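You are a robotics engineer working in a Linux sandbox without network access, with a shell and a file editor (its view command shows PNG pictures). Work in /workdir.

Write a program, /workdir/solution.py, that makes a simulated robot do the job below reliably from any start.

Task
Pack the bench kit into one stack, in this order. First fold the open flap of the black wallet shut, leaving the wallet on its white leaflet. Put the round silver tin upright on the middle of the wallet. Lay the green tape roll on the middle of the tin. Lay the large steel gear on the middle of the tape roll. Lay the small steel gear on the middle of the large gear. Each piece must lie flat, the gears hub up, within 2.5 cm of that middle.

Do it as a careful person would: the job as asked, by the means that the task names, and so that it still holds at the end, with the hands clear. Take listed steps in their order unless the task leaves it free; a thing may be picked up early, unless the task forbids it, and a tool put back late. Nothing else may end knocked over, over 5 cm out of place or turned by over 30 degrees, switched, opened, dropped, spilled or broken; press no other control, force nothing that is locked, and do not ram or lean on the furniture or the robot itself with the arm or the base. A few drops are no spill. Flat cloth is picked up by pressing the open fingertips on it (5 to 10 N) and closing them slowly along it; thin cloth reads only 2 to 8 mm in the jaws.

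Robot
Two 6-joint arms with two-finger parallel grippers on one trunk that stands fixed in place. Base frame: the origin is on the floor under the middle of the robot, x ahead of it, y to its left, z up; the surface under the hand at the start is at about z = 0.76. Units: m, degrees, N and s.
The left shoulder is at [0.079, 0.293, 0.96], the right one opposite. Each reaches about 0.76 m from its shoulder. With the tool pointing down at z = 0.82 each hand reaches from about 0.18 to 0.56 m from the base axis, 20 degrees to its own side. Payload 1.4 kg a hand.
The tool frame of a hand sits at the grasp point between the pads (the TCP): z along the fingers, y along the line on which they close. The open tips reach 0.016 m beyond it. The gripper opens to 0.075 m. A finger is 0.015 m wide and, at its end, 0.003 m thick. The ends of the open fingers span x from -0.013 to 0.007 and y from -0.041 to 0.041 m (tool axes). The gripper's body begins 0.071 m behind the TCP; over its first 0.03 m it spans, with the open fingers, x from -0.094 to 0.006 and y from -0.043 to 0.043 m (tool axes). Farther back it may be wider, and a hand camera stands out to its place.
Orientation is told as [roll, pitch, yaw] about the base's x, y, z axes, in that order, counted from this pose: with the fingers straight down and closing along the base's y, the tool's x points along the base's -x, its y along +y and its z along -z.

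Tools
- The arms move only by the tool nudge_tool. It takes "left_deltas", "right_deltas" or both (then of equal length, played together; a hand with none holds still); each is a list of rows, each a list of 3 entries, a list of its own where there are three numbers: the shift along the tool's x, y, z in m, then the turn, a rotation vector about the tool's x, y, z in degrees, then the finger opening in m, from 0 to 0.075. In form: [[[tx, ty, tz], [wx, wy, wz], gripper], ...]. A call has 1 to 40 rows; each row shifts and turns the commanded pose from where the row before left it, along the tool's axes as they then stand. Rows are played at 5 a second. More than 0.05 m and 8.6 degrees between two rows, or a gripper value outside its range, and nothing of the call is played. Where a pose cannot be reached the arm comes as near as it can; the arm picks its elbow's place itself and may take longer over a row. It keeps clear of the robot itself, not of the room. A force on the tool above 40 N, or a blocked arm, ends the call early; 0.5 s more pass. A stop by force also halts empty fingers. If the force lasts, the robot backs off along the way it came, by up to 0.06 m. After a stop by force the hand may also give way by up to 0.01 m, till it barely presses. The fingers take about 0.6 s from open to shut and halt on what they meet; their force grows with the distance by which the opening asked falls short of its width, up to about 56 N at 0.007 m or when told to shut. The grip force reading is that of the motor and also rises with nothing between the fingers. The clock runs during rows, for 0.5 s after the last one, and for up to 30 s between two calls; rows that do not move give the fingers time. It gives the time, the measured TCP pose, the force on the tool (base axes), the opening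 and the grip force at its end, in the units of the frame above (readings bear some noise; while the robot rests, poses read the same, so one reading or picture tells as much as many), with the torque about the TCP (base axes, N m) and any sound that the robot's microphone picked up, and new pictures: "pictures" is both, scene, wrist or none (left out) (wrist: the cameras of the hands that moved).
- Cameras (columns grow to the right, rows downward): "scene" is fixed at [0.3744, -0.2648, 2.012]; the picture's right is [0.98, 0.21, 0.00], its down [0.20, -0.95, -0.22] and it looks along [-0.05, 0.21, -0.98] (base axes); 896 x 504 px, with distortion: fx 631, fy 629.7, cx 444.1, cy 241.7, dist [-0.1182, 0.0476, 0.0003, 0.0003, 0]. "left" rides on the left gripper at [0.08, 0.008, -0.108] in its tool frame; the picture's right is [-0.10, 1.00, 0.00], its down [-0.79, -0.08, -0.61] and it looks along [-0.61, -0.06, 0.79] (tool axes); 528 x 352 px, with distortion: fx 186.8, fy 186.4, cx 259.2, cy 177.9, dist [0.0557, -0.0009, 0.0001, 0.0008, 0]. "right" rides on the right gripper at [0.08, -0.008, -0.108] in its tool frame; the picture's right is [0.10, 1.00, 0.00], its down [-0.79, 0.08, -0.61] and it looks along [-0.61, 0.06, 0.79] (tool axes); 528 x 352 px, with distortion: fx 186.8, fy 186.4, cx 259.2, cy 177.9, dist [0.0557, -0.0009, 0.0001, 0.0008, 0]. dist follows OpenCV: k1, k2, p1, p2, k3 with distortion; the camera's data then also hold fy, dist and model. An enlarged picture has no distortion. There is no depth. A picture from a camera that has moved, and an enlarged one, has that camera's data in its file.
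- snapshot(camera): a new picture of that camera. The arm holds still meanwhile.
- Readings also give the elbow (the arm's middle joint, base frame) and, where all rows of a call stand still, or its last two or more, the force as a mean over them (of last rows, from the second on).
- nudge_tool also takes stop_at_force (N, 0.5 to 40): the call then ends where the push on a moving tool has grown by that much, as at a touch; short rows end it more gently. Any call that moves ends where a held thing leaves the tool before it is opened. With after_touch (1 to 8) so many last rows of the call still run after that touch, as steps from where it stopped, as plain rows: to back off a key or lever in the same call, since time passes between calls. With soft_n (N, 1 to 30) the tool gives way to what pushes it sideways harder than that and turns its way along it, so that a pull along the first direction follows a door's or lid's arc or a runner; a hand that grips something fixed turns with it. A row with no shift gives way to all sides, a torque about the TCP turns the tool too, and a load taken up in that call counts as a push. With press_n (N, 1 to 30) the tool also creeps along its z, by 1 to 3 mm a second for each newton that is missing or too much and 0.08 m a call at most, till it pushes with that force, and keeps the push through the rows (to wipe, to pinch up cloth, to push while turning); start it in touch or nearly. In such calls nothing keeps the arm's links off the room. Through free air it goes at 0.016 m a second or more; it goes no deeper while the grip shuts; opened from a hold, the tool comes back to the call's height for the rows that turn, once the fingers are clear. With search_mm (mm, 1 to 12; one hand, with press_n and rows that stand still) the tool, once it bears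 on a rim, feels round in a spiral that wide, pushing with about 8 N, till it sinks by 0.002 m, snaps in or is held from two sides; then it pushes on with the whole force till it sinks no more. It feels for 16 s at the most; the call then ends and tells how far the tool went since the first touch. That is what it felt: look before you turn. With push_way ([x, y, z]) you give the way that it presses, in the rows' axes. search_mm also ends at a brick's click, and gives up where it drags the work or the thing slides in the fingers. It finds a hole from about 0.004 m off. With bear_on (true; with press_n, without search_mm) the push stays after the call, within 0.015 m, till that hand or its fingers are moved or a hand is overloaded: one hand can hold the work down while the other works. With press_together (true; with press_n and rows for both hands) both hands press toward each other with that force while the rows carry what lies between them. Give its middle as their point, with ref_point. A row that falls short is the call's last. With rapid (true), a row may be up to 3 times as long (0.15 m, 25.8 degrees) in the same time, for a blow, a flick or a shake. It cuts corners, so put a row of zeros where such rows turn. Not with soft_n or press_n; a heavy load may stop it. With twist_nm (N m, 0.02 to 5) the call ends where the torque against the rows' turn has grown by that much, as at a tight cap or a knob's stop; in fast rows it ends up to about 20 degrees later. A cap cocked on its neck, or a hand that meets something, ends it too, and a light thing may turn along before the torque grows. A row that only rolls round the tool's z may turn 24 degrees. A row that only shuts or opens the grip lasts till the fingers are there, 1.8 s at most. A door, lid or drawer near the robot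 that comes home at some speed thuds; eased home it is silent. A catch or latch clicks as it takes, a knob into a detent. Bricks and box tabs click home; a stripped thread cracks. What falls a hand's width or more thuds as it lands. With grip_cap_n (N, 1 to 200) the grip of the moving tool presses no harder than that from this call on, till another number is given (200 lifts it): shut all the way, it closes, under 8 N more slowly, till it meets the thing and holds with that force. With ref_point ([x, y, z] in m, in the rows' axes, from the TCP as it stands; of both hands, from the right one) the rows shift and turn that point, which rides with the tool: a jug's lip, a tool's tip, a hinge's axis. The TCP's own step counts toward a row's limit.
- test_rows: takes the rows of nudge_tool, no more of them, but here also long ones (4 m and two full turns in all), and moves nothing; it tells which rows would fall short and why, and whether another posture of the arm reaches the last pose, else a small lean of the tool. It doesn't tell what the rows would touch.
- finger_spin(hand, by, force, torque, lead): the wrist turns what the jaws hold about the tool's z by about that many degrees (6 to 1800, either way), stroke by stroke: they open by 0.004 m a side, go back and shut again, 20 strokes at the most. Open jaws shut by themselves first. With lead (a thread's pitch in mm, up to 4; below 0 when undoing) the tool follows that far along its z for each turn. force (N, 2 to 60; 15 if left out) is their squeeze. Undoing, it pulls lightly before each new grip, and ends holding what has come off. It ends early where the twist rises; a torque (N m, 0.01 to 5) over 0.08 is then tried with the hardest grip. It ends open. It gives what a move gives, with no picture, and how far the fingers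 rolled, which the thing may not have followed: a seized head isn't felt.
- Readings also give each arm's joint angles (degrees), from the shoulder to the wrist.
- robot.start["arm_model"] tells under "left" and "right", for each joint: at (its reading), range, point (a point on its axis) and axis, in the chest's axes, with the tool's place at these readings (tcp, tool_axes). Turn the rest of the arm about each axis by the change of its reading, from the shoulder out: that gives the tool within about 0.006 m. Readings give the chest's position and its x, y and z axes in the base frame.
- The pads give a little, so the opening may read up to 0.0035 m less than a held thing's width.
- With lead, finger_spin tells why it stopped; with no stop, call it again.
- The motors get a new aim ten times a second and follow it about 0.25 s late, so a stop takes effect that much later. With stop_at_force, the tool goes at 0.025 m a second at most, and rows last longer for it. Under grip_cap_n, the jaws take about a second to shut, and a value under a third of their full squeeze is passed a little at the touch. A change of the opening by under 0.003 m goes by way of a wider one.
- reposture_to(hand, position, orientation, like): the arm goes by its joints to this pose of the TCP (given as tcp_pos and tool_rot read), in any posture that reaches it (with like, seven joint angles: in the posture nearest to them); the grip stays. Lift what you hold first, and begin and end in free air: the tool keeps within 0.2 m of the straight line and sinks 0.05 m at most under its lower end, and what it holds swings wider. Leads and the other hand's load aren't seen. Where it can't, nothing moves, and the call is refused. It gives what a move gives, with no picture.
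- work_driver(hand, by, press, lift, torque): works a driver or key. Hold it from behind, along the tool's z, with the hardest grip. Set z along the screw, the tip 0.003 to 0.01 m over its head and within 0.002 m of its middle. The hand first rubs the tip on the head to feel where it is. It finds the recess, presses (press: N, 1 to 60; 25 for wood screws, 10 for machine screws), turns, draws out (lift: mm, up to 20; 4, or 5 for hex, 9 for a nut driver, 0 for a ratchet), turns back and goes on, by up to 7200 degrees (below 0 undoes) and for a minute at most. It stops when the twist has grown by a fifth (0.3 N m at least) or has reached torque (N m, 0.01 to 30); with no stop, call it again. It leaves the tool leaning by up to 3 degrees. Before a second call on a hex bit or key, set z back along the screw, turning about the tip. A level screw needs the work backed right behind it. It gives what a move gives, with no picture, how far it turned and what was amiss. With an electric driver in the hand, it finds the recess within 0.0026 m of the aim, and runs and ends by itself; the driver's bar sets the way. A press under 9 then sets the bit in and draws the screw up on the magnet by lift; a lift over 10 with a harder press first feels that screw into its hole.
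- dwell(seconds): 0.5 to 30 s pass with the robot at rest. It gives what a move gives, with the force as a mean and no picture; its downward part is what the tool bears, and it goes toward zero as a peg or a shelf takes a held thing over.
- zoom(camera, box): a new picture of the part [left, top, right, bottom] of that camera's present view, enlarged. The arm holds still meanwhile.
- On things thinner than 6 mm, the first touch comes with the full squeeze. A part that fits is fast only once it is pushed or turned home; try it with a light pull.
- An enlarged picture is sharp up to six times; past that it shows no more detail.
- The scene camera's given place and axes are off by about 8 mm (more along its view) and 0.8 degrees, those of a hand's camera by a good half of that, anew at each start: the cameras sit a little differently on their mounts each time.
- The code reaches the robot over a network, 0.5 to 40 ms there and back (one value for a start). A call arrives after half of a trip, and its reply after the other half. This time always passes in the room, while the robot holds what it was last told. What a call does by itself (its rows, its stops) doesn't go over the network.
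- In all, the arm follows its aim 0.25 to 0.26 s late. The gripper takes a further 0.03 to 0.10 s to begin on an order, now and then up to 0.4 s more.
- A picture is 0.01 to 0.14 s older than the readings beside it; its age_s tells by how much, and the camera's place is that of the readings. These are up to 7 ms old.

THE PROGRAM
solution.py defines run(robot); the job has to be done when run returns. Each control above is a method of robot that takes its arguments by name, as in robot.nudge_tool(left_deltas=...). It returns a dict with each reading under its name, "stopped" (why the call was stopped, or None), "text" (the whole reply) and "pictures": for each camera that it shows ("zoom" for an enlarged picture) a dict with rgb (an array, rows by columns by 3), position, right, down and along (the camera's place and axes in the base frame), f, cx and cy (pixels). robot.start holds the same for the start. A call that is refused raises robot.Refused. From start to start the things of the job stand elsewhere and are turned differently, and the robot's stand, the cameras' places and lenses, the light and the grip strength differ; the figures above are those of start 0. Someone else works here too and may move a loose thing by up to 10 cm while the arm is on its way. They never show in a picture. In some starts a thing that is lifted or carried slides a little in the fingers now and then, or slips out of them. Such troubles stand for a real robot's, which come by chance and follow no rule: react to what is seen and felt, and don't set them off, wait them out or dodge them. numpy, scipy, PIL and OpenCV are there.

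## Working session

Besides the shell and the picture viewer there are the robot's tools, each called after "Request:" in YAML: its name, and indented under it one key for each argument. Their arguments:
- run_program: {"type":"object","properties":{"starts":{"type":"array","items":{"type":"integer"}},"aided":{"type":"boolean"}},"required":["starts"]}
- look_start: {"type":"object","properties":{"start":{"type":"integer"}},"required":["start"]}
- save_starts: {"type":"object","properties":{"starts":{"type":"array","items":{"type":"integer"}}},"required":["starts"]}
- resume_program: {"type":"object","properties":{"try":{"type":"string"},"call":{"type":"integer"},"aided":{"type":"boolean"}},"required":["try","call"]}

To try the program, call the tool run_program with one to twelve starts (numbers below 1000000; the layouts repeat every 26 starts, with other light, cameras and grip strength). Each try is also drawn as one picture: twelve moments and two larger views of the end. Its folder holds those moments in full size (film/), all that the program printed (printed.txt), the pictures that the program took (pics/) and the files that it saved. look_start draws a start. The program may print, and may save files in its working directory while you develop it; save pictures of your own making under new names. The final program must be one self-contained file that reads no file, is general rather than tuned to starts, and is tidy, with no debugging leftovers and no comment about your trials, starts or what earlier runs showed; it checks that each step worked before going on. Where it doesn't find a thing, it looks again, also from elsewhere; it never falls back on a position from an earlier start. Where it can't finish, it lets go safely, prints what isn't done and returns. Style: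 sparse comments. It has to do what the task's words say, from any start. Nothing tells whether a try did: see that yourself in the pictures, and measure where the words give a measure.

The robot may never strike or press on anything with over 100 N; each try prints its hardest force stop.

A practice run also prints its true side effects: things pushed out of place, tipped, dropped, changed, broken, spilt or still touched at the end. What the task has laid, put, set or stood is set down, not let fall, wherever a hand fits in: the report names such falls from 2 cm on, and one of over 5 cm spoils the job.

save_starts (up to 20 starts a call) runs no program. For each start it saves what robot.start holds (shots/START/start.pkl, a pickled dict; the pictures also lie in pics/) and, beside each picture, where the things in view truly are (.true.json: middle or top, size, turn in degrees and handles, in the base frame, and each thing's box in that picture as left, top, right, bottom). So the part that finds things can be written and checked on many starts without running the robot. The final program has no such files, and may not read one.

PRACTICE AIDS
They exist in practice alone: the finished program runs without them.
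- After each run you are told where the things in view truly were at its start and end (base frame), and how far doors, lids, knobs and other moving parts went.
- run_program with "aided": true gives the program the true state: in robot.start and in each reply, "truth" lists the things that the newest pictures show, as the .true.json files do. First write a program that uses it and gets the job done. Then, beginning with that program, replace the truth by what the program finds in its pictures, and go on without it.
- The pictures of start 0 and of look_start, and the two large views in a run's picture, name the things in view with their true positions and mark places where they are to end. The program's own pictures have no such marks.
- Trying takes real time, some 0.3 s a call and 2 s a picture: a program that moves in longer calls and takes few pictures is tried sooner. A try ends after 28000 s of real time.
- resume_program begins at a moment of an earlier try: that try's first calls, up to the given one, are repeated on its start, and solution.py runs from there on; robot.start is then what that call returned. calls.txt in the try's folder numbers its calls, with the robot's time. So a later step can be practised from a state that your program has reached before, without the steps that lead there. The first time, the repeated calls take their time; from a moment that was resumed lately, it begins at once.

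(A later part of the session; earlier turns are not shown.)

```bash
cd /workdir && cat vis.py
```

```text
from contextlib import suppress
from copy import copy
from functools import cached_property
from itertools import chain, product

import cv2
import numpy as np
from scipy.spatial.transform import Rotation

UP = np.array([0.0, 0.0, 1.0])
TABLE = 0.76


def turn(vector):
    return cv2.Rodrigues(np.asarray(vector, float))[0]


def turn_of(matrix):
    return Rotation.from_matrix(matrix).as_rotvec()


def unit(v):
    return v / np.linalg.norm(v, axis=-1, keepdims=True)


def righting(a, b):
    """The least turn that takes one direction to another."""
    axis = np.cross(a, b)
    return axis * np.arctan2(np.linalg.norm(axis), a @ b) / max(np.linalg.norm(axis), 1e-9)


def blur(image, sigma):
    return cv2.GaussianBlur(image, (0, 0), sigma)


def sample(image, uv):
    uv = np.asarray(uv, np.float32)
    if not uv.size:
        return np.zeros(uv.shape[:-1] + image.shape[2:], image.dtype)
    flat = uv if uv.ndim == 3 else uv[None]
    values = cv2.remap(image, flat[..., 0], flat[..., 1], cv2.INTER_LINEAR)
    return values if uv.ndim == 3 else values[0]


def edge_field(rgb, sigma=0.9):
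    """Edge direction at each pixel as a doubled-angle vector, weighted by local contrast."""
    image = blur(np.log(rgb.astype(np.float32) + 24), sigma)
    gx, gy = cv2.Sobel(image, -1, 1, 0, scale=0.125), cv2.Sobel(image, -1, 0, 1, scale=0.125)
    xx, yy, xy = (blur((a * b).sum(2), sigma) for a, b in ((gx, gx), (gy, gy), (gx, gy)))
    energy = xx + yy
    noise = np.percentile(energy[energy > 0][::7], 25) if energy.any() else 1.0
    level = blur(energy, 3 * sigma) + 0.5 * energy + 8 * noise
    return np.dstack([xx - yy, 2 * xy]) / level[..., None]


def doubled(normal):
    return np.stack([normal[..., 0] ** 2 - normal[..., 1] ** 2, 2 * normal[..., 0] * normal[..., 1]], -1)


class View:
    def __init__(self, picture):
        self.rgb = picture["rgb"]
        self.pos = np.array(picture["position"], float)
        axes = np.array([picture[k] for k in ("right", "down", "along")], float).T
        self.axes = Rotation.from_matrix(axes).as_matrix()
        self.f = np.array([picture["f"], picture.get("fy", picture["f"])], float)
        self.centre = np.array([picture["cx"], picture["cy"]], float)
        self.dist = np.array(picture.get("dist", np.zeros(5)), float)
        self.size = np.array(self.rgb.shape[1::-1])
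        self.tint = np.median(self.rgb[::8, ::8].reshape(-1, 3), 0) + 8.0
        self.mask = self.blocker = None

    @cached_property
    def edges(self):
        return edge_field(self.rgb)

    def depth(self, points):
        return (points - self.pos) @ self.axes[:, 2]

    def pixel(self, point):
        """Size of a pixel at that point, in metres."""
        return self.depth(point) / self.f[0]

    def project(self, points):
        local = (points - self.pos) @ self.axes
        z = np.maximum(local[..., 2], 1e-4)
        x, y = np.clip(local[..., 0] / z, -3, 3), np.clip(local[..., 1] / z, -3, 3)
        k1, k2, p1, p2, k3 = self.dist
        r = x * x + y * y
        gain = 1 + r * (k1 + r * (k2 + r * k3))
        u = x * gain + 2 * p1 * x * y + p2 * (r + 2 * x * x)
        v = y * gain + p1 * (r + 2 * y * y) + 2 * p2 * x * y
        return np.stack([u, v], -1) * self.f + self.centre

    def middle(self):
        """The point of the bench in the middle of the picture."""
        ray = self.axes @ [*(self.size / 2 - self.centre) / self.f, 1]
        return self.pos + ray * (TABLE - self.pos[2]) / ray[2]

    def inside(self, uv, margin=2):
        return np.all((uv > margin) & (uv < self.size - 1 - margin), -1)


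class Plan:
    """A picture redrawn on the plane through a centre that faces up, or some other way."""

    def __init__(self, view, centre, half, step, normal=UP):
        self.view, self.step, self.normal, self.level = view, step, normal, centre @ normal
        first = np.array([1.0, 0, 0]) if normal is UP else unit(np.cross(view.axes[:, 1], normal))
        self.basis = np.array([first, np.cross(normal, first)])
        self.origin = self.basis @ centre - half
        grid = np.dstack(np.meshgrid(*(self.origin[:, None] + step * np.arange(int(2 * half / step)))))
        uv = view.project(grid @ self.basis + self.level * normal)
        shrink = step / view.pixel(centre)
        source = blur(view.rgb, 0.4 * shrink) if shrink > 1.5 else view.rgb
        self.rgb, self.valid = sample(source, uv), view.inside(uv, 1)
        self.rgb[~self.valid] = 0

    def edges(self, sigma=0.8):
        inner = cv2.erode(self.valid.astype(np.uint8), np.ones((7, 7), np.uint8))
        return edge_field(self.rgb, sigma) * inner[..., None]

    def scale(self, points):
        """How much larger things at those points are drawn than they are."""
        return (self.level - self.view.pos @ self.normal) / ((points - self.view.pos) @ self.normal)

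    def project(self, points):
        met = self.view.pos + (points - self.view.pos) * self.scale(points)[..., None]
        return (met @ self.basis.T - self.origin) / self.step


def polyline(corners, spacing=0.001):
    """Points along the segments between the corners, with their directions."""
    points, ways = [], []
    for a, b in zip(corners[:-1], corners[1:]):
        a, b = np.array(a, float), np.array(b, float)
        count = max(1, round(np.linalg.norm(b - a) / spacing))
        points.append(a + (b - a) * ((np.arange(count) + 0.5) / count)[:, None])
        ways.append(np.tile(unit(b - a), (count, 1)))
    return np.hstack([np.vstack(points), np.vstack(ways)])


def circle(radius, z, spacing=0.001):
    a = np.linspace(0, 2 * np.pi, int(2 * np.pi * radius / spacing), endpoint=False)
    return np.c_[radius * np.cos(a), radius * np.sin(a), 0 * a + z, -np.sin(a), np.cos(a), 0 * a]


def behind(points, eye, radius, low, high):
    """Which points an upright cylinder about the origin hides from the eye."""
    ray = eye - points
    a = (ray[:, :2] ** 2).sum(1) + 1e-12
    b = (ray[:, :2] * points[:, :2]).sum(1) / a
    square = b * b - ((points[:, :2] ** 2).sum(1) - radius ** 2) / a
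    root = np.sqrt(np.maximum(square, 0))
    rise = np.where(np.abs(ray[:, 2]) < 1e-9, 1e-9, ray[:, 2])
    t0, t1 = (low - points[:, 2]) / rise, (high - points[:, 2]) / rise
    enter = np.maximum.reduce([-b - root, np.minimum(t0, t1), 0 * a])
    leave = np.minimum.reduce([-b + root, np.maximum(t0, t1), 0 * a + 1])
    return (square > 0) & (leave > enter)


class Piece:
    """A round thing: cylinders (radius, low, high), further circles (radius, z) and maybe teeth."""

    def __init__(self, name, solids, rings, teeth=0):
        self.name, self.solids, self.teeth = name, solids, teeth
        self.radius, self.height = max(s[0] for s in solids), solids[-1][2]
        self.face = max(s[2] for s in solids if s[0] == self.radius)
        lines = [circle(r, z) for r, z in rings]
        self.walls = solids
        if teeth:
            tip, root = self.radius, self.radius - 0.0027
            self.solids, self.walls = [(root, 0, self.face)] + solids[1:], solids[1:]
            angle = 2 * np.pi / teeth * (np.arange(teeth)[:, None] + [-0.29, -0.13, 0.13, 0.29]).ravel()
            radius = np.tile([root, tip, tip, root], teeth)
            corners = np.c_[radius * np.cos(angle), radius * np.sin(angle), 0 * angle]
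            ring = np.vstack([corners, corners[:1]])
            lines.append(polyline(ring + self.face * UP, 0.0014))
            self.skirt = np.vstack([polyline([c, c + self.face * UP], 0.003) for c in corners[radius == tip]]
                                   + [polyline(corners[i + 1:i + 3]) for i in range(0, len(corners), 4)])
        self.lines = np.vstack(lines)

    def hides(self, points, eye, slack=-0.0003):
        hidden = [behind(points, eye, r + slack, low - slack, high + slack) for r, low, high in self.solids]
        return np.any(hidden, 0)

    def outline(self, eye):
        """The edges that show from the eye, as rows of point and direction in the piece's frame."""
        lines = [self.lines]
        away, bearing = np.hypot(*eye[:2]), np.arctan2(eye[1], eye[0])
        for radius, low, high in self.walls:
            if away > max(1.5 * radius, 0.3 * abs(eye[2])):
                for a in bearing + np.arccos(radius / away) * np.array([-1, 1]):
                    foot = radius * np.array([np.cos(a), np.sin(a), 0])
                    lines.append(polyline([foot + low * UP, foot + high * UP]))
        if self.teeth:
            facing = (unit(self.skirt[:, :2]) * unit(eye - self.skirt[:, :3])[:, :2]).sum(1)
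            lines.append(self.skirt[facing > 0.25])
        lines = np.vstack(lines)
        return lines[~self.hides(lines[:, :3], eye)]


def gear(name, radius, teeth):
    return Piece(name, [(radius, 0, 0.008), (0.009, 0.008, 0.016)],
                 [(0.009, 0.016), (0.004, 0.016), (0.009, 0.008)], teeth)


TIN = Piece("silver tin", [(0.0345, 0, 0.02), (0.036, 0.02, 0.0277)],
            [(0.0343, 0), (0.0345, 0.0025), (0.036, 0.02), (0.0358, 0.0277)])
TAPE = Piece("green tape roll", [(0.031, 0, 0.019)],
             [(0.031, 0), (0.031, 0.019), (0.0203, 0.019), (0.0173, 0.019)])
LARGE = gear("large gear", 0.026, 32)
SMALL = gear("small gear", 0.02, 24)
PIECES = (TIN, TAPE, LARGE, SMALL)


class Pose:
    def __init__(self, pos, axes=np.eye(3), score=0.0):
        self.pos, self.axes, self.score = np.array(pos, float), np.array(axes, float), score

    def apply(self, points):
        return points @ self.axes.T + self.pos

    def local(self, points):
        return (points - self.pos) @ self.axes

    def __matmul__(self, other):
        return Pose(self.apply(other.pos), self.axes @ other.axes, other.score)

    def inverse(self):
        return Pose(-self.pos @ self.axes, self.axes.T)


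def drawn(shape, pose, view, canvas):
    """A shape's edges as points in space, places on the canvas and normals there."""
    lines = shape.outline(pose.local(view.pos))
    points = pose.apply(lines[:, :3])
    uv = canvas.project(points)
    along = canvas.project(points + 1e-4 * lines[:, 3:] @ pose.axes.T) - uv
    length = np.linalg.norm(along, axis=1)
    keep = length > 0.2 * length.sum() / max(len(length), 1)
    if view.mask is not None:
        keep &= sample(view.mask, view.project(points)) == 0
    if view.blocker is not None:
        piece, place = view.blocker
        keep &= ~piece.hides(place.local(points), place.local(view.pos), 0.001)
    normal = along[keep, ::-1] * [-1, 1] / length[keep, None]
    return points[keep], uv[keep], normal


def edge_score(shape, pose, view):
    _, uv, normal = drawn(shape, pose, view, view)
    keep = view.inside(uv)
    if keep.sum() < 30:
        return 0.0
    steps = np.linspace(-1, 1, 3)[None, :, None] * max(0.7, 0.00025 / view.pixel(pose.pos))
    field = sample(view.edges, uv[keep, None] + steps * normal[keep, None])
    match = (field * doubled(normal[keep])[:, None]).sum(2).max(1)
    return float(np.clip(match, 0, 0.7).mean() / 0.7 * min(1, keep.mean() / 0.7))


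def refine(shape, pose, view, prior, spread, reaches=(2.0, 1.5, 1.0, 0.7, 0.5, 0.4, 0.4)):
    """Pull a pose onto the picture's edges; prior and spread (m and rad) hold what they leave free.

    A seventh spread lets the shape's hinge bend as well.
    """
    pose, stiffness = Pose(pose.pos, pose.axes), np.diag(1 / np.square(spread))
    for reach in reaches:
        points, uv, normal = drawn(shape, pose, view, view)
        keep = view.inside(uv)
        if keep.sum() < 30:
            return Pose(pose.pos, pose.axes)
        points, uv, normal = points[keep], uv[keep], normal[keep]
        pixel = view.pixel(pose.pos)
        span = max(1.2, reach * 0.001 / pixel)
        steps = np.linspace(-2 * span, 2 * span, 25)
        field = sample(view.edges, uv[:, None] + steps[None, :, None] * normal[:, None])
        match = np.maximum((field * doubled(normal)[:, None]).sum(2), 0)
        peak = (match[:, 1:-1] >= match[:, :-2]) & (match[:, 1:-1] > match[:, 2:])
        merit = peak * match[:, 1:-1] * np.exp(-0.5 * (steps[1:-1] / span) ** 2)
        index, rows = merit.argmax(1) + 1, np.arange(len(uv))
        a, b, c = (match[rows, index + k] for k in (-1, 0, 1))
        gap = steps[index] + (steps[1] - steps[0]) * np.clip((a - c) / (2 * (a - 2 * b + c) - 1e-9), -1, 1)
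        weight = np.minimum(b, 0.7) ** 2 * (merit.max(1) > 0.05)
        pull = np.stack([((view.project(points + 1e-5 * e) - uv) * normal).sum(1) / 1e-5 for e in np.eye(3)], 1)
        slope = np.hstack([pull, np.cross(points - pose.pos, pull)])
        off = np.r_[pose.pos - prior.pos, turn_of(pose.axes @ prior.axes.T)]
        if len(spread) > 6:
            slope, off = np.c_[slope, slope[:, 3:] @ pose.axes[:, 1] * shape.swings(pose.local(points))], np.r_[off, 0]
        step = np.zeros(len(spread))
        for _ in range(3):
            w = weight / (1 + ((gap - slope @ step) / (0.5 * span)) ** 2) / (1.5 * span) ** 2
            step = np.linalg.solve(slope.T * w @ slope + stiffness, slope.T @ (w * gap) - stiffness @ off)
        pose = Pose(pose.pos + step[:3], turn(step[3:6]) @ pose.axes)
        if len(spread) > 6:
            shape.bend(np.degrees(step[6]))
    pose.score = edge_score(shape, pose, view)
    return pose


def match_map(shape, pose, plan, field):
    """How well the shape's edges fit at every shift in a plan, and the shift of its first cell."""
    _, uv, normal = drawn(shape, pose, plan.view, plan)
    if len(uv) < 30 or np.ptp(uv, axis=0).max() > 2 * len(field):
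        return np.zeros(field.shape[:2], np.float32), np.zeros(2)
    low = np.floor(uv.min(0))
    cell = np.round(uv - low).astype(int)
    stencil = np.zeros((*(cell.max(0)[::-1] + 1), 2), np.float32)
    np.add.at(stencil, (cell[:, 1], cell[:, 0]), doubled(normal) / len(uv))
    half = np.array(stencil.shape[1::-1]) // 2
    fit = sum(cv2.filter2D(field[..., k], -1, stencil[..., k], borderType=cv2.BORDER_CONSTANT) for k in (0, 1))
    return fit, -(low + half) * plan.step


def peaks(fit, count, gap):
    top = (fit == cv2.dilate(fit, np.ones((2 * gap + 1,) * 2, np.uint8))) & (fit > 0)
    rows, columns = np.nonzero(top)
    order = np.argsort(-fit[rows, columns])[:count]
    return [(fit[rows[i], columns[i]], np.array([columns[i], rows[i]])) for i in order]


def locate(piece, view, guess, within, lean=0.0, rise=0.0, keep=6):
    """Best pose of a piece within some distance of a guess whose lean and height are that unsure."""
    centre = guess.apply(piece.face * UP)
    sight = unit(centre - view.pos)
    level = within > 1.5 * rise and sight[2] < -0.35
    plan = Plan(view, centre, within + piece.radius + 0.012, 0.0007, UP if level else -sight)
    field = blur(plan.edges(), 0.8)
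    across = unit(np.cross(UP, sight))
    rings = 0 if lean < 0.025 else int(np.ceil(lean / 0.12))
    leans = [np.array([a, b]) * lean / (rings + 0.4) for a, b in product(range(-rings, rings + 1), repeat=2)
             if a * a + b * b <= rings * rings + 1 and (b == 0 or lean > 0.1)]
    span = rise if level else within
    found = []
    for depth in np.linspace(-span, span, 1 + 2 * round(span / 0.006)) if span > 0.003 else (0,):
        middle = centre + sight * depth / (sight @ plan.normal)
        for (a, b), phase in product(leans, np.arange(4) / 4 / piece.teeth if piece.teeth else (0,)):
            axes = turn(a * across + b * np.cross(across, UP)) @ guess.axes @ turn(2 * np.pi * phase * UP)
            pose = Pose(middle - axes[:, 2] * piece.face, axes)
            fit, first = match_map(piece, pose, plan, field)
            for value, cell in peaks(fit, 2, 4):
                shift = (first + cell * plan.step) @ plan.basis / plan.scale(middle)
                if np.linalg.norm(shift) < within * 1.2:
                    found.append((value, Pose(pose.pos + shift, axes)))
    found.sort(key=lambda item: -item[0])
    spread = [0.05, 0.05, max(rise, 0.0003), max(lean, 0.002), max(lean, 0.002), 1.0]
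    short, long = (1.0, 0.8, 0.7, 0.6, 0.5, 0.4, 0.4), (3.0, 2.0, 1.5, 1.2, 1.0, 0.7, 0.5, 0.4, 0.4)
    schedules = [short] if piece.teeth else [short, long]
    fits = [refine(piece, pose, view, guess, spread, reaches) for _, pose in found[:keep] for reaches in schedules]
    return max(fits, key=lambda pose: pose.score, default=Pose(guess.pos, guess.axes))


FINGER = np.array([[-28, 0, -16], [-4.2, 0, 16], [6.5, 0.3, 15.3], [7, 2.5, 15.3], [7, 6.4, -9], [7, 14.7, -30]]) / 1000


class Fingers:
    """Both fingers' outline as a hand camera sees it, in the tool frame."""

    def __init__(self, width):
        edge = FINGER + [0, width / 2, 0]
        self.lines = np.vstack([polyline(edge * [1, side, 1], 0.0007) for side in (-1, 1)])

    def outline(self, eye):
        return self.lines


def locate_fingers(view, hand, width):
    shape = Fingers(width)
    field = blur(view.edges, max(1.0, 0.0006 / view.pixel(hand.pos)))
    grid = np.arange(-0.011, 0.0111, 0.001)
    shifts = np.array([[a, b, 0] for a in grid for b in grid]) @ view.axes.T
    found = []
    for depth in np.arange(-0.009, 0.0091, 0.003):
        pose = Pose(hand.pos + depth * view.axes[:, 2], hand.axes)
        points, _, normal = drawn(shape, pose, view, view)
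        fit = (sample(field, view.project(points + shifts[:, None])) * doubled(normal)).sum(2).mean(1)
        found.append((fit.max(), Pose(pose.pos + shifts[fit.argmax()], pose.axes)))
    found.sort(key=lambda item: -item[0])
    spread = [0.004] * 3 + [0.005] * 3
    fits = [refine(shape, pose, view, hand, spread, (1.0, 0.7, 0.5, 0.4, 0.4)) for _, pose in found[:3]]
    return max(fits, key=lambda pose: pose.score)
```

```bash
cd /workdir && cat wal.py srch.py fold.py
```

```text
from vis import *

LENGTH, HALF_WIDTH, THICK = 0.108, 0.044, 0.0095
PIVOT = 0.011
MIDDLE = np.array([-0.055, 0, THICK])


def flap_frame(angle):
    """The flap's frame in the hinge's: x from the hinge to the free edge, z out of the outer face."""
    return Pose([0, 0, 0], turn([0, np.radians(angle), 0]) @ np.diag([-1, -1, 1]))


def slab_rim(corner=0.01):
    a = np.linspace(0, np.pi / 2, 5)
    arc = np.c_[LENGTH - corner + corner * np.sin(a), HALF_WIDTH - corner + corner * np.cos(a), 0 * a]
    half = np.vstack([[0.014, HALF_WIDTH, 0], arc])
    return polyline(np.vstack([half, half[::-1] * [1, -1, 1]]), 0.0015)


def through_slab(points, eye, slack):
    ray = np.where(np.abs(eye - points) < 1e-9, 1e-9, eye - points)
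    low, high = np.array([0, -HALF_WIDTH, 0]), np.array([LENGTH, HALF_WIDTH, THICK])
    t0, t1 = (low - slack - points) / ray, (high + slack - points) / ray
    return np.minimum(np.maximum(t0, t1).min(1), 1) > np.maximum(np.minimum(t0, t1).max(1), 0)


class Wallet:
    """The wallet's silhouette in the frame of its hinge, where x points away from the base."""
    rim = slab_rim()
    face = np.array([[r, y, THICK / 2] for r in np.linspace(0.028, 0.098, 10) for y in np.linspace(-0.035, 0.035, 10)])

    def __init__(self, angle):
        self.angle = angle
        self.bend(0)

    def bend(self, by):
        self.angle = float(np.clip(self.angle + by, 0, 175))
        self.slabs = [Pose([0, 0, -THICK], flap_frame(0).axes), flap_frame(self.angle)]

    @staticmethod
    def swings(points):
        return (points[:, 2] > 0) | (points[:, 0] > 0.005)

    def outline(self, eye):
        parts = []
        for slab, other, slack in ((*self.slabs, 0.0005), (*self.slabs[::-1], -0.0005)):
            local = slab.local(eye)
            facing = (np.cross(UP, self.rim[:, 3:]) * (local - self.rim[:, :3])).sum(1) > 0
            upper = facing != (local[2] > THICK / 2)
            points = slab.apply(self.rim[:, :3] + np.where(upper, THICK - 0.001, 0.001)[:, None] * UP)
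            ways = self.rim[:, 3:] @ slab.axes.T * np.sign(local[2] - THICK / 2)
            apart = ~through_slab(other.local(points + 10 * (points - eye)), other.local(eye), slack)
            shown = np.cumsum(np.linalg.norm(np.cross(ways, unit(points - eye)), axis=1))
            parts.append(np.hstack([points, ways])[apart & (np.diff(np.floor(shown), prepend=0) > 0)])
        return np.vstack(parts)


def brightness(view, uv):
    return np.log(sample(view.rgb, uv).mean(-1) + 8)


def rate_wallet(shape, pose, view, bare):
    """Score a fit by its edges and, if it is bare, its dark inside; the merit also counts the outline's length."""
    _, uv, normal = drawn(shape, pose, view, view)
    keep = view.inside(uv, 6)
    faces = view.project(pose.apply(np.vstack([slab.apply(shape.face) for slab in shape.slabs])))
    faces = faces[view.inside(faces) & bare]
    pose.angle, pose.merit = shape.angle, 0.0
    if keep.sum() < 30:
        pose.score = 0.0
        return pose
    step = normal[keep] * max(2.0, 0.002 / view.pixel(pose.pos))
    inner, outer = (brightness(view, uv[keep] + k * step) for k in (1, -1))
    pale = (brightness(view, faces) > np.percentile(outer, 75) - 0.3).mean() if len(faces) else 0.0
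    pose.score = (pose.score + np.clip((outer - inner) / 0.4, -1, 1).mean()) / 2 - pale
    pose.merit = max(pose.score - 0.45, 0.01 * pose.score) * keep.sum() / 160
    return pose


def unshadowed(view, guess):
    """The view with the brown shadows on the bench lightened, so that they do not pass for grey leather."""
    colour = blur(np.log(view.rgb + np.float32(6)), 1.4)
    warmth = colour[..., 0] - colour[..., 2]
    uv = view.project(guess.apply(Wallet(0).slabs[0].apply(Wallet.face)))
    uv = uv[view.inside(uv)]
    if len(uv) < 20:
        return view
    light = sample(colour.mean(2), uv)
    own = np.median(sample(warmth, uv)[light <= np.median(light)])
    view = copy(view)
    lift = np.clip((warmth - own - 0.055) / 0.12, 0, 1)[..., None]
    view.rgb = (view.rgb + lift * np.maximum(3 * np.exp(light.min()) + 20 - view.rgb, 0)).clip(0, 255).astype(np.uint8)
    view.edges = edge_field(view.rgb)
    return view


def fit_wallet(view, guess, angles, within, spread, keep=4):
    """The hinge pose near a guess, with the flap's angle, that explains the most outline.

    A single angle is taken as known, and things may then lie on the wallet.
    """
    bare = len(angles) > 1
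    view, spread = (unshadowed(view, guess), spread) if bare else (view, spread[:6])
    sight, level = unit(guess.pos - view.pos), spread[2] < 0.003
    plan = Plan(view, guess.pos, within + (0.14 if level else 0.18), 0.0015, UP if level else -sight)
    field = blur(plan.edges(), 1.0)
    cells = np.dstack(np.meshgrid(*[np.arange(len(field)) * plan.step] * 2))
    found = []
    depths = [0] if level else np.linspace(-0.014, 0.014, 3) if bare or within < 0.01 else np.linspace(-0.033, 0.033, 7)
    for angle, roll, depth in product(angles, (0, -0.07, 0.07), depths):
        shape, pose = Wallet(angle), Pose(guess.pos + depth * plan.normal, turn(roll * plan.normal) @ guess.axes)
        fit, first = match_map(shape, pose, plan, field)
        fit[np.linalg.norm(first + cells, axis=2) > within] = 0
        length = view.inside(drawn(shape, pose, view, view)[1]).sum()
        for value, cell in peaks(fit, 1 if level and len(angles) > 3 else 3, 3):
            pos = pose.pos + (first + cell * plan.step) @ plan.basis / plan.scale(pose.pos)
            pan = righting(sight, unit(pos - view.pos)) * (0 if level else 0.7)
            found.append((value * length ** 0.7, angle, Pose(pos, turn(pan) @ pose.axes)))
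    found.sort(key=lambda item: -item[0])
    starts = found[:keep]
    for group in range(6):
        starts += [item for item in found[keep:] if item[1] // 30 == group][:1 + keep // 10]
    fits = [rate_wallet(Wallet(0), Pose(guess.pos, guess.axes), view, bare)] * (not starts)
    for _, angle, pose in starts:
        shape = Wallet(angle)
        pose = refine(shape, pose, view, guess, spread, (5, 4, 3, 2.5, 2, 1.5, 1.2, 1, 0.8))
        fits.append(rate_wallet(shape, pose, view, bare))
    return max(fits, key=lambda pose: pose.merit)


def paperiness(rgb, view):
    """From 0 to 1: how much a colour is bluer than the wooden bench without being much darker."""
    colour = np.log((rgb + 8.0) / view.tint).astype(np.float32)
    return np.clip(np.minimum((colour[..., 2] - colour[..., 0]) / 0.14, (colour[..., 0] + 0.45) / 0.2), 0, 1)


def wallet_guesses(view, count=6):
    """Hinge poses of the wallet-sized dark patches with a paper-white surround, all ways round."""
    plan = Plan(view, np.array([0.5, 0.0, TABLE + PIVOT]), 0.66, 0.003)
    paper = paperiness(plan.rgb, view)
    light = np.log(np.where(plan.valid, plan.rgb.mean(2) + 8, view.tint.mean())).astype(np.float32)
    x, y = np.meshgrid(*[np.arange(-28, 29) * plan.step] * 2)
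    fits, yaws = [], np.radians(np.arange(0, 180, 7.5))
    for yaw in yaws:
        along, across = x * np.cos(yaw) + y * np.sin(yaw), y * np.cos(yaw) - x * np.sin(yaw)
        inner = (np.abs(along) < 0.053) & (np.abs(across) < 0.042)
        rim = (np.abs(along) < 0.063) & (np.abs(across) < 0.053) & ~inner
        inner, rim = (mask / np.float32(mask.sum()) for mask in (inner, rim))
        fits.append(np.clip(cv2.filter2D(light, -1, rim - inner), 0, 0.8) * (0.2 + cv2.filter2D(paper, -1, rim)))
    best, guesses = np.argmax(fits, 0), []
    for _, cell in peaks(np.max(fits, 0), count, 8):
        for yaw in yaws[best[cell[1], cell[0]]] + np.arange(4) * np.pi / 2:
            axes = turn(yaw * UP)
            guesses.append(Pose(np.r_[plan.origin + cell * plan.step, TABLE + PIVOT] + 0.053 * axes[:, 0], axes))
    return guesses


def on_paper(pose, view):
    """How much the ground beside the base looks like the leaflet, which stands well out on one side."""
    strips = np.array([[[x, y, -0.009] for x in np.arange(-0.1, -0.015, 0.003)] for y in (0.051, 0.062, 0.072, 0.082)])
    sides = [paperiness(sample(view.rgb, view.project(pose.apply(strips * [1, side, 1]))), view) for side in (-1, 1)]
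    return float(np.mean([side[0] for side in sides]) + max(side[1:].mean() for side in sides)) / 2
from vis import *
from scipy.ndimage import gaussian_filter1d


class Rim:
    """The circles that a piece shows from straight above."""

    def __init__(self, piece):
        radii = [piece.radius - 0.002, 0.004] if piece.teeth else [piece.radius]
        self.lines = np.vstack([circle(radius, piece.face) for radius in radii])

    def outline(self, eye):
        return self.lines


def toothiness(piece, pose, view):
    """How purely the brightness round the rim swings at the pitch of the gear's teeth, from 0 to 1."""
    a = np.linspace(0, 2 * np.pi, 8 * piece.teeth, endpoint=False)
    rim = np.c_[np.cos(a), np.sin(a), 0 * a] * (piece.radius - 0.0016) + piece.face * UP
    shifts = np.array([[x, y, 0] for x in range(-2, 3) for y in range(-2, 3)]) * 0.0007
    light = np.log(sample(view.rgb, view.project(pose.apply(rim + shifts[:, None]))).mean(2) + 16)
    light -= gaussian_filter1d(light, 8, mode="wrap")
    swing = np.abs(gaussian_filter1d(light * np.exp(1j * piece.teeth * a), 12, mode="wrap"))
    return float((swing ** 2 * 2 / (gaussian_filter1d(light ** 2, 12, mode="wrap") + 0.001)).mean(1).max())


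def is_green(pose, view):
    uv = view.project(pose.apply(circle(0.026, TAPE.face)[:, :3]))
    red, green, blue = (np.median(sample(view.rgb, uv), 0) + 8.0) / view.tint
    return green > 1.15 * max(red, blue)


def sightings(piece, view, centre, half, count=3):
    """The likeliest poses of an upright piece in a square about the centre, the best first."""
    plan = Plan(view, centre + piece.face * UP, half, 0.0013 if piece.teeth else 0.001)
    fit, first = match_map(Rim(piece), Pose(centre), plan, blur(plan.edges(1.2), 0.7))
    poses = [Pose(centre + [*(first + cell * plan.step), 0]) for _, cell in peaks(fit, 60, 4)]
    if piece.teeth:
        for pose in poses:
            pose.score = toothiness(piece, pose, view)
        for pose in sorted(poses, key=lambda pose: -pose.score)[:count + 1]:
            fitted = locate(piece, view, pose, 0.006, 0.01, 0.006, keep=3)
            teeth = toothiness(piece, fitted, view)
            if teeth > pose.score:
                pose.pos, pose.score = fitted.pos, teeth
    else:
        poses = [pose for pose in poses if is_green(pose, view) == (piece is TAPE)]
        poses = [locate(piece, view, pose, 0.005, 0.01, 0.006, keep=2) for pose in poses[:count]]
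    return sorted(poses, key=lambda pose: -pose.score)[:count]
from arm import *
from wal import *
from scipy.spatial import cKDTree


class Ground:
    """Where the scene picture shows anything but bare bench; what is bulky or well off the work may be tall."""

    def __init__(self, view, wallet, spot):
        self.plan = Plan(view, np.array([0.45, 0.0, TABLE + 0.015]), 0.75, 0.003)
        sharp = np.log(self.plan.rgb.astype(np.float32) + 8)
        colour = blur(sharp, 1.0)
        slope, soft = (np.hypot(*(cv2.Sobel(image.mean(2), -1, a, 1 - a, scale=0.125) for a in (0, 1)))
                       for image in (sharp, colour))
        x, y = np.meshgrid(*(self.plan.origin[:, None] + self.plan.step * np.arange(len(slope))))
        colour -= np.median(colour[(np.hypot(x - 0.45, y) < 0.24) & (slope < 0.02) & self.plan.valid], 0)
        self.busy = ((slope > 0.07) | (colour.mean(2) < -0.7) | (np.ptp(colour, axis=2) > 0.25)).astype(np.uint8)
        faint = self.busy | (soft > 0.028) | (blur(colour[..., 2] - colour[..., 0], 1.5) > 0.085)
        bulky = cv2.morphologyEx(faint, cv2.MORPH_OPEN, cv2.getStructuringElement(cv2.MORPH_ELLIPSE, (23, 23)))
        bulky[(x < 0.28) | (np.hypot(x, y) < 0.38)] = 0
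        self.tall = self.without(self.busy.copy(), spot, 0.21, 0.035) + 1.5 * self.without(bulky, wallet, 0.23, 0.035)

    def without(self, cells, centre, radius, fade):
        """Wipe a disc from the cells and give the nearness to those that are left."""
        cell = (centre[:2] - self.plan.origin) / self.plan.step
        cv2.circle(cells, (int(cell[0]), int(cell[1])), int(radius / self.plan.step), 0, -1)
        return np.exp(-(cv2.distanceTransform(1 - cells, cv2.DIST_L2, 3) * self.plan.step / fade) ** 2)

    def clear(self, centre, radius):
        self.near = self.without(self.busy, centre, radius, 0.015)

    def risk(self, points):
        """Grows with the cluttered area that the points are over, the more the lower they are."""
        points = points[np.argsort(points[:, 2])]
        points = points[np.unique(np.floor(points[:, :2] / 0.015) @ [1, 1000], return_index=True)[1]]
        cells, height = (points[:, :2] - self.plan.origin) / self.plan.step, points[:, 2] - TABLE
        low = np.interp(height, [0.01, 0.025, 0.04, 0.06, 0.075, 0.2], [4, 1.5, 0.6, 0.45, 0.05, 0])
        high = np.interp(height, [0.2, 0.24], [0.5, 0])
        return float(sample(self.near, cells) @ low + sample(self.tall, cells) @ high)


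def flap_gap(points):
    """Distance of points, given in the flap's frame, from the flap."""
    half = np.array([LENGTH / 2, HALF_WIDTH, THICK / 2])
    return np.linalg.norm(np.maximum(np.abs(points - half * [1, 0, 1]) - half, 0), axis=-1).min()


class Stroke:
    """One way to bring the lower of two open fingers behind the flap; poses are in the hinge's frame."""
    fingers = {side: finger_points(side, OPEN) for side in (-1, 1)}

    def __init__(self, arm, axes, across, radius):
        self.arm, self.axes, self.across, self.radius = arm, axes, across, radius
        lower = -1 if axes[2, 1] > 0 else 1
        self.tip = np.array([0.001, lower * OPEN / 2, 0.016])
        self.finger = self.fingers[lower]
        self.rest = np.vstack([self.fingers[-lower][::5], BODY])

    def at(self, angle, inward=0.0):
        """The hand's pose when the finger just touches the flap at that angle; its score is the tip's gap."""
        flap, spot = flap_frame(angle), np.array([self.radius - inward, self.across, 0])
        local = (self.finger - self.tip) @ self.axes.T @ flap.axes + spot
        gap = -local[(local[:, 0] < LENGTH) & (np.abs(local[:, 1]) < HALF_WIDTH), 2].min()
        return Pose(flap.apply(spot + (THICK + gap) * UP) - self.axes @ self.tip, self.axes, gap)

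    def entry(self, angle):
        """The poses just outside the flap's outline and under the flap."""
        flap, under = flap_frame(angle), self.at(angle + 4)
        way = flap.axes @ unit(self.axes[:, 2] @ flap.axes * [1, 1, 0])
        for back in np.arange(0.02, 0.12, 0.005):
            outside = Pose(under.pos - back * way, self.axes)
            finger = outside.apply(self.finger)
            if min(flap_gap(flap.local(finger + rise * UP)) for rise in np.arange(0, 0.05, 0.01)) > 0.008:
                break
        return outside, under


def strokes(arms, hinge, angle, ground):
    """Ways to fold the flap, the safest first."""
    found = []
    angles = np.linspace(angle, 10, 6)
    spins = (-112, -90, -70, -57, -45, 45, 57, 70, 90, 112)
    spots = ((-0.031, 0.092), (-0.031, 0.075), (-0.022, 0.086), (0, 0.086), (0.022, 0.086), (0.031, 0.075), (0.031, 0.092))
    for arm, turned, tilt, spin in product(arms, range(-80, 81, 10), (46, 54, 62, 69, 75), spins):
        axes = hinge.axes.T @ tool_axes(arm.heading(hinge.pos) + turned, tilt, spin)
        for across, radius in spots:
            stroke = Stroke(arm, axes, across, radius)
            first = stroke.at(angle)
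            if first.score > 0.022 or arm.chain.margin(hinge @ first) < 2:
                continue
            poses = [stroke.at(a) for a in angles]
            hold = min(HALF_WIDTH - abs(across), LENGTH - radius)
            slant = max(pose.score for pose in poses[:4]) / hold
            gap = min(flap_gap(flap_frame(a).local(pose.apply(stroke.rest))) for a, pose in zip(angles, poses))
            if slant > 2.2 or gap < 0.008:
                continue
            entry = [hinge @ pose for pose in stroke.entry(angle)]
            room = arm.chain.margin(*entry, *(hinge @ pose for pose in poses))
            cloud = np.vstack([pose.apply(HULL) for pose in entry] + [arm.chain.forearm(pose) for pose in entry])
            low = min(cloud[:, 2].min(), (hinge @ poses[-1]).apply(HULL)[:, 2].min()) - TABLE
            if room > 2 and low > 0.007:
                stroke.info = dict(side=arm.side, turned=turned, tilt=tilt, spin=spin, across=across, slant=round(slant, 2), gap=round(gap * 1e3), room=round(room), low=round(low * 1e3), risk=round(ground.risk(cloud), 1))  #D
                stroke.cost = (20 * slant ** 2 + ground.risk(cloud) + max(0, 12 - room) + 500 * max(0, 0.02 - gap)
                               + 700 * max(0, 0.03 - low) + 1000 * (0.022 - hold))
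                found.append(stroke)
    return sorted(found, key=lambda stroke: stroke.cost)


def holds(arm, hinge, ground):
    """Poses, in the hinge's frame, in which shut fingers press the wallet's base down."""
    found, points = [], hand_points(0)
    outward = np.cross(UP, hinge.pos - arm.chain.points[0]) * np.sign(arm.chain.points[0][1])
    way_out = (UP + unit(outward)) @ hinge.axes
    for turned, tilt, spin in product(range(-75, 76, 15), (15, 28, 40, 52), (-90, -45, 0, 45, 90)):
        axes = hinge.axes.T @ tool_axes(arm.heading(hinge.pos) + turned, tilt, spin)
        for across in (-0.018, 0, 0.018):
            pose = Pose([-0.084, across, 0] - 0.016 * axes[:, 2], axes)
            placed = hinge @ pose
            room = arm.chain.margin(placed, Pose(placed.pos + 0.04 * UP, placed.axes))
            if room > 4 and (placed.apply(BODY)[:, 2] > TABLE + 0.03).all():
                pose.cloud = pose.apply(points)
                pose.leaving = np.vstack([pose.cloud[::3] + 0.025 * UP + t * way_out for t in (0, 0.04, 0.08, 0.12)])
                pose.score = (ground.risk(hinge.apply(pose.cloud)) + max(0, 12 - room) + 0.15 * max(0, 36 - room)
                              + 0.05 * tilt + 100 * abs(across))
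                pose.info = (turned, tilt, spin, across, round(room))  #D
                found.append(pose)
    return sorted(found, key=lambda pose: pose.score)


def plan_fold(arms, hinge, angle, ground):
    """A stroke, a hold for the other hand (or None) and the angle down to which that can stay."""
    plans = []
    angles = np.r_[angle, np.arange(120, 59, -15)]
    options = strokes(arms, hinge, angle, ground)
    for arm, other in (arms, arms[::-1]):
        mine = [stroke for stroke in options if stroke.arm is arm][:25]
        plans += [(stroke.cost + 60, stroke, None, angle) for stroke in mine[:1]]
        presses = holds(other, hinge, ground) if mine else []
        for hold in presses:
            hold.free = np.array([flap_gap(flap_frame(a).local(hold.cloud)) for a in angles]) > 0.015
        for stroke in mine:
            trees = [cKDTree(stroke.at(a).apply(HULL)) for a in angles]
            for hold in presses:
                least = stroke.cost + hold.score
                if least >= min(plan[0] for plan in plans):
                    break
                until = None
                for a, tree, free in zip(angles, trees, hold.free):
                    if not free or tree.query(hold.cloud, distance_upper_bound=0.03)[0].min() < 0.03:
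                        break
                    if min(tree.query(hold.leaving)[0].min(), flap_gap(flap_frame(a).local(hold.leaving)) + 0.015) > 0.03:
                        until = a
                if until is not None and until <= 105:
                    plans.append((least + 0.4 * (until - 60), stroke, hold, until))
    if not plans:
        raise Failed("no hand can get behind the wallet's flap")
    return min(plans, key=lambda plan: plan[0])[1:]


def viewpoint(arm, pose, hinge, angle, hold, ground):
    """A pose near the given one, in much the same posture, from which the hand's camera sees the wallet well."""
    shape, points = Wallet(angle), HULL[::3]
    rims = [hinge.apply(slab.apply(shape.rim[::6, :3])) for slab in shape.slabs]
    holder = hold and cKDTree(hinge.apply(hold.cloud))
    sideways, pitch = unit(pose.axes[:, 0] * [1, 1, 0]), unit(np.cross(UP, pose.axes[:, 2]))
    spin = np.sign(arm.chain.solve(pose)[0][5]) * pose.axes[:, 2]
    choices = []
    for dip, roll in product((0, 0.2, 0.4), (0, 0.35, 0.7)):
        axes = turn(dip * pitch) @ turn(roll * spin) @ pose.axes
        lowest = (points @ axes[2]).min() + pose.pos[2]
        for up, back, aside in product((0, 0.03, 0.06), (0.02, 0.06, 0.1, 0.14), (-0.04, 0, 0.04, 0.08)):
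            pos = pose.pos + max(TABLE + 0.095 + up - lowest, 0.03) * UP + aside * sideways + back * np.cross(UP, pitch)
            place, shown = Pose(pos, axes), []
            camera = place @ arm.camera
            for rim in rims:
                x, y, z = camera.local(rim).T
                shown.append(((np.abs(x) < 1.1 * z) & (y > -0.74 * z) & (y < 0)).mean())
            sight = unit(rims[1].mean(0) - camera.pos)
            facing = abs(sight @ hinge.axes @ shape.slabs[1].axes[:, 2])
            worth = (2 * sum(shown) + min(facing, 0.4) + min(-sight[2], 0.4) - 2.5 * np.linalg.norm(pos - pose.pos)
                     - 0.8 * dip - 0.3 * roll - 0.02 * ground.risk(place.apply(BODY)))
            choices.append((worth, place))
    for _, place in sorted(choices, key=lambda choice: -choice[0]):
        if arm.chain.margin(place) > 3 and not (hold and holder.query(place.apply(points))[0].min() < 0.04):
            print("viewpoint", round(_, 2), np.round((place.pos - pose.pos) * 1e3), np.round(np.degrees(turn_of(pose.axes.T @ place.axes))))  #D
            return place
    raise Failed("there is no place from which to look at the flap")
```

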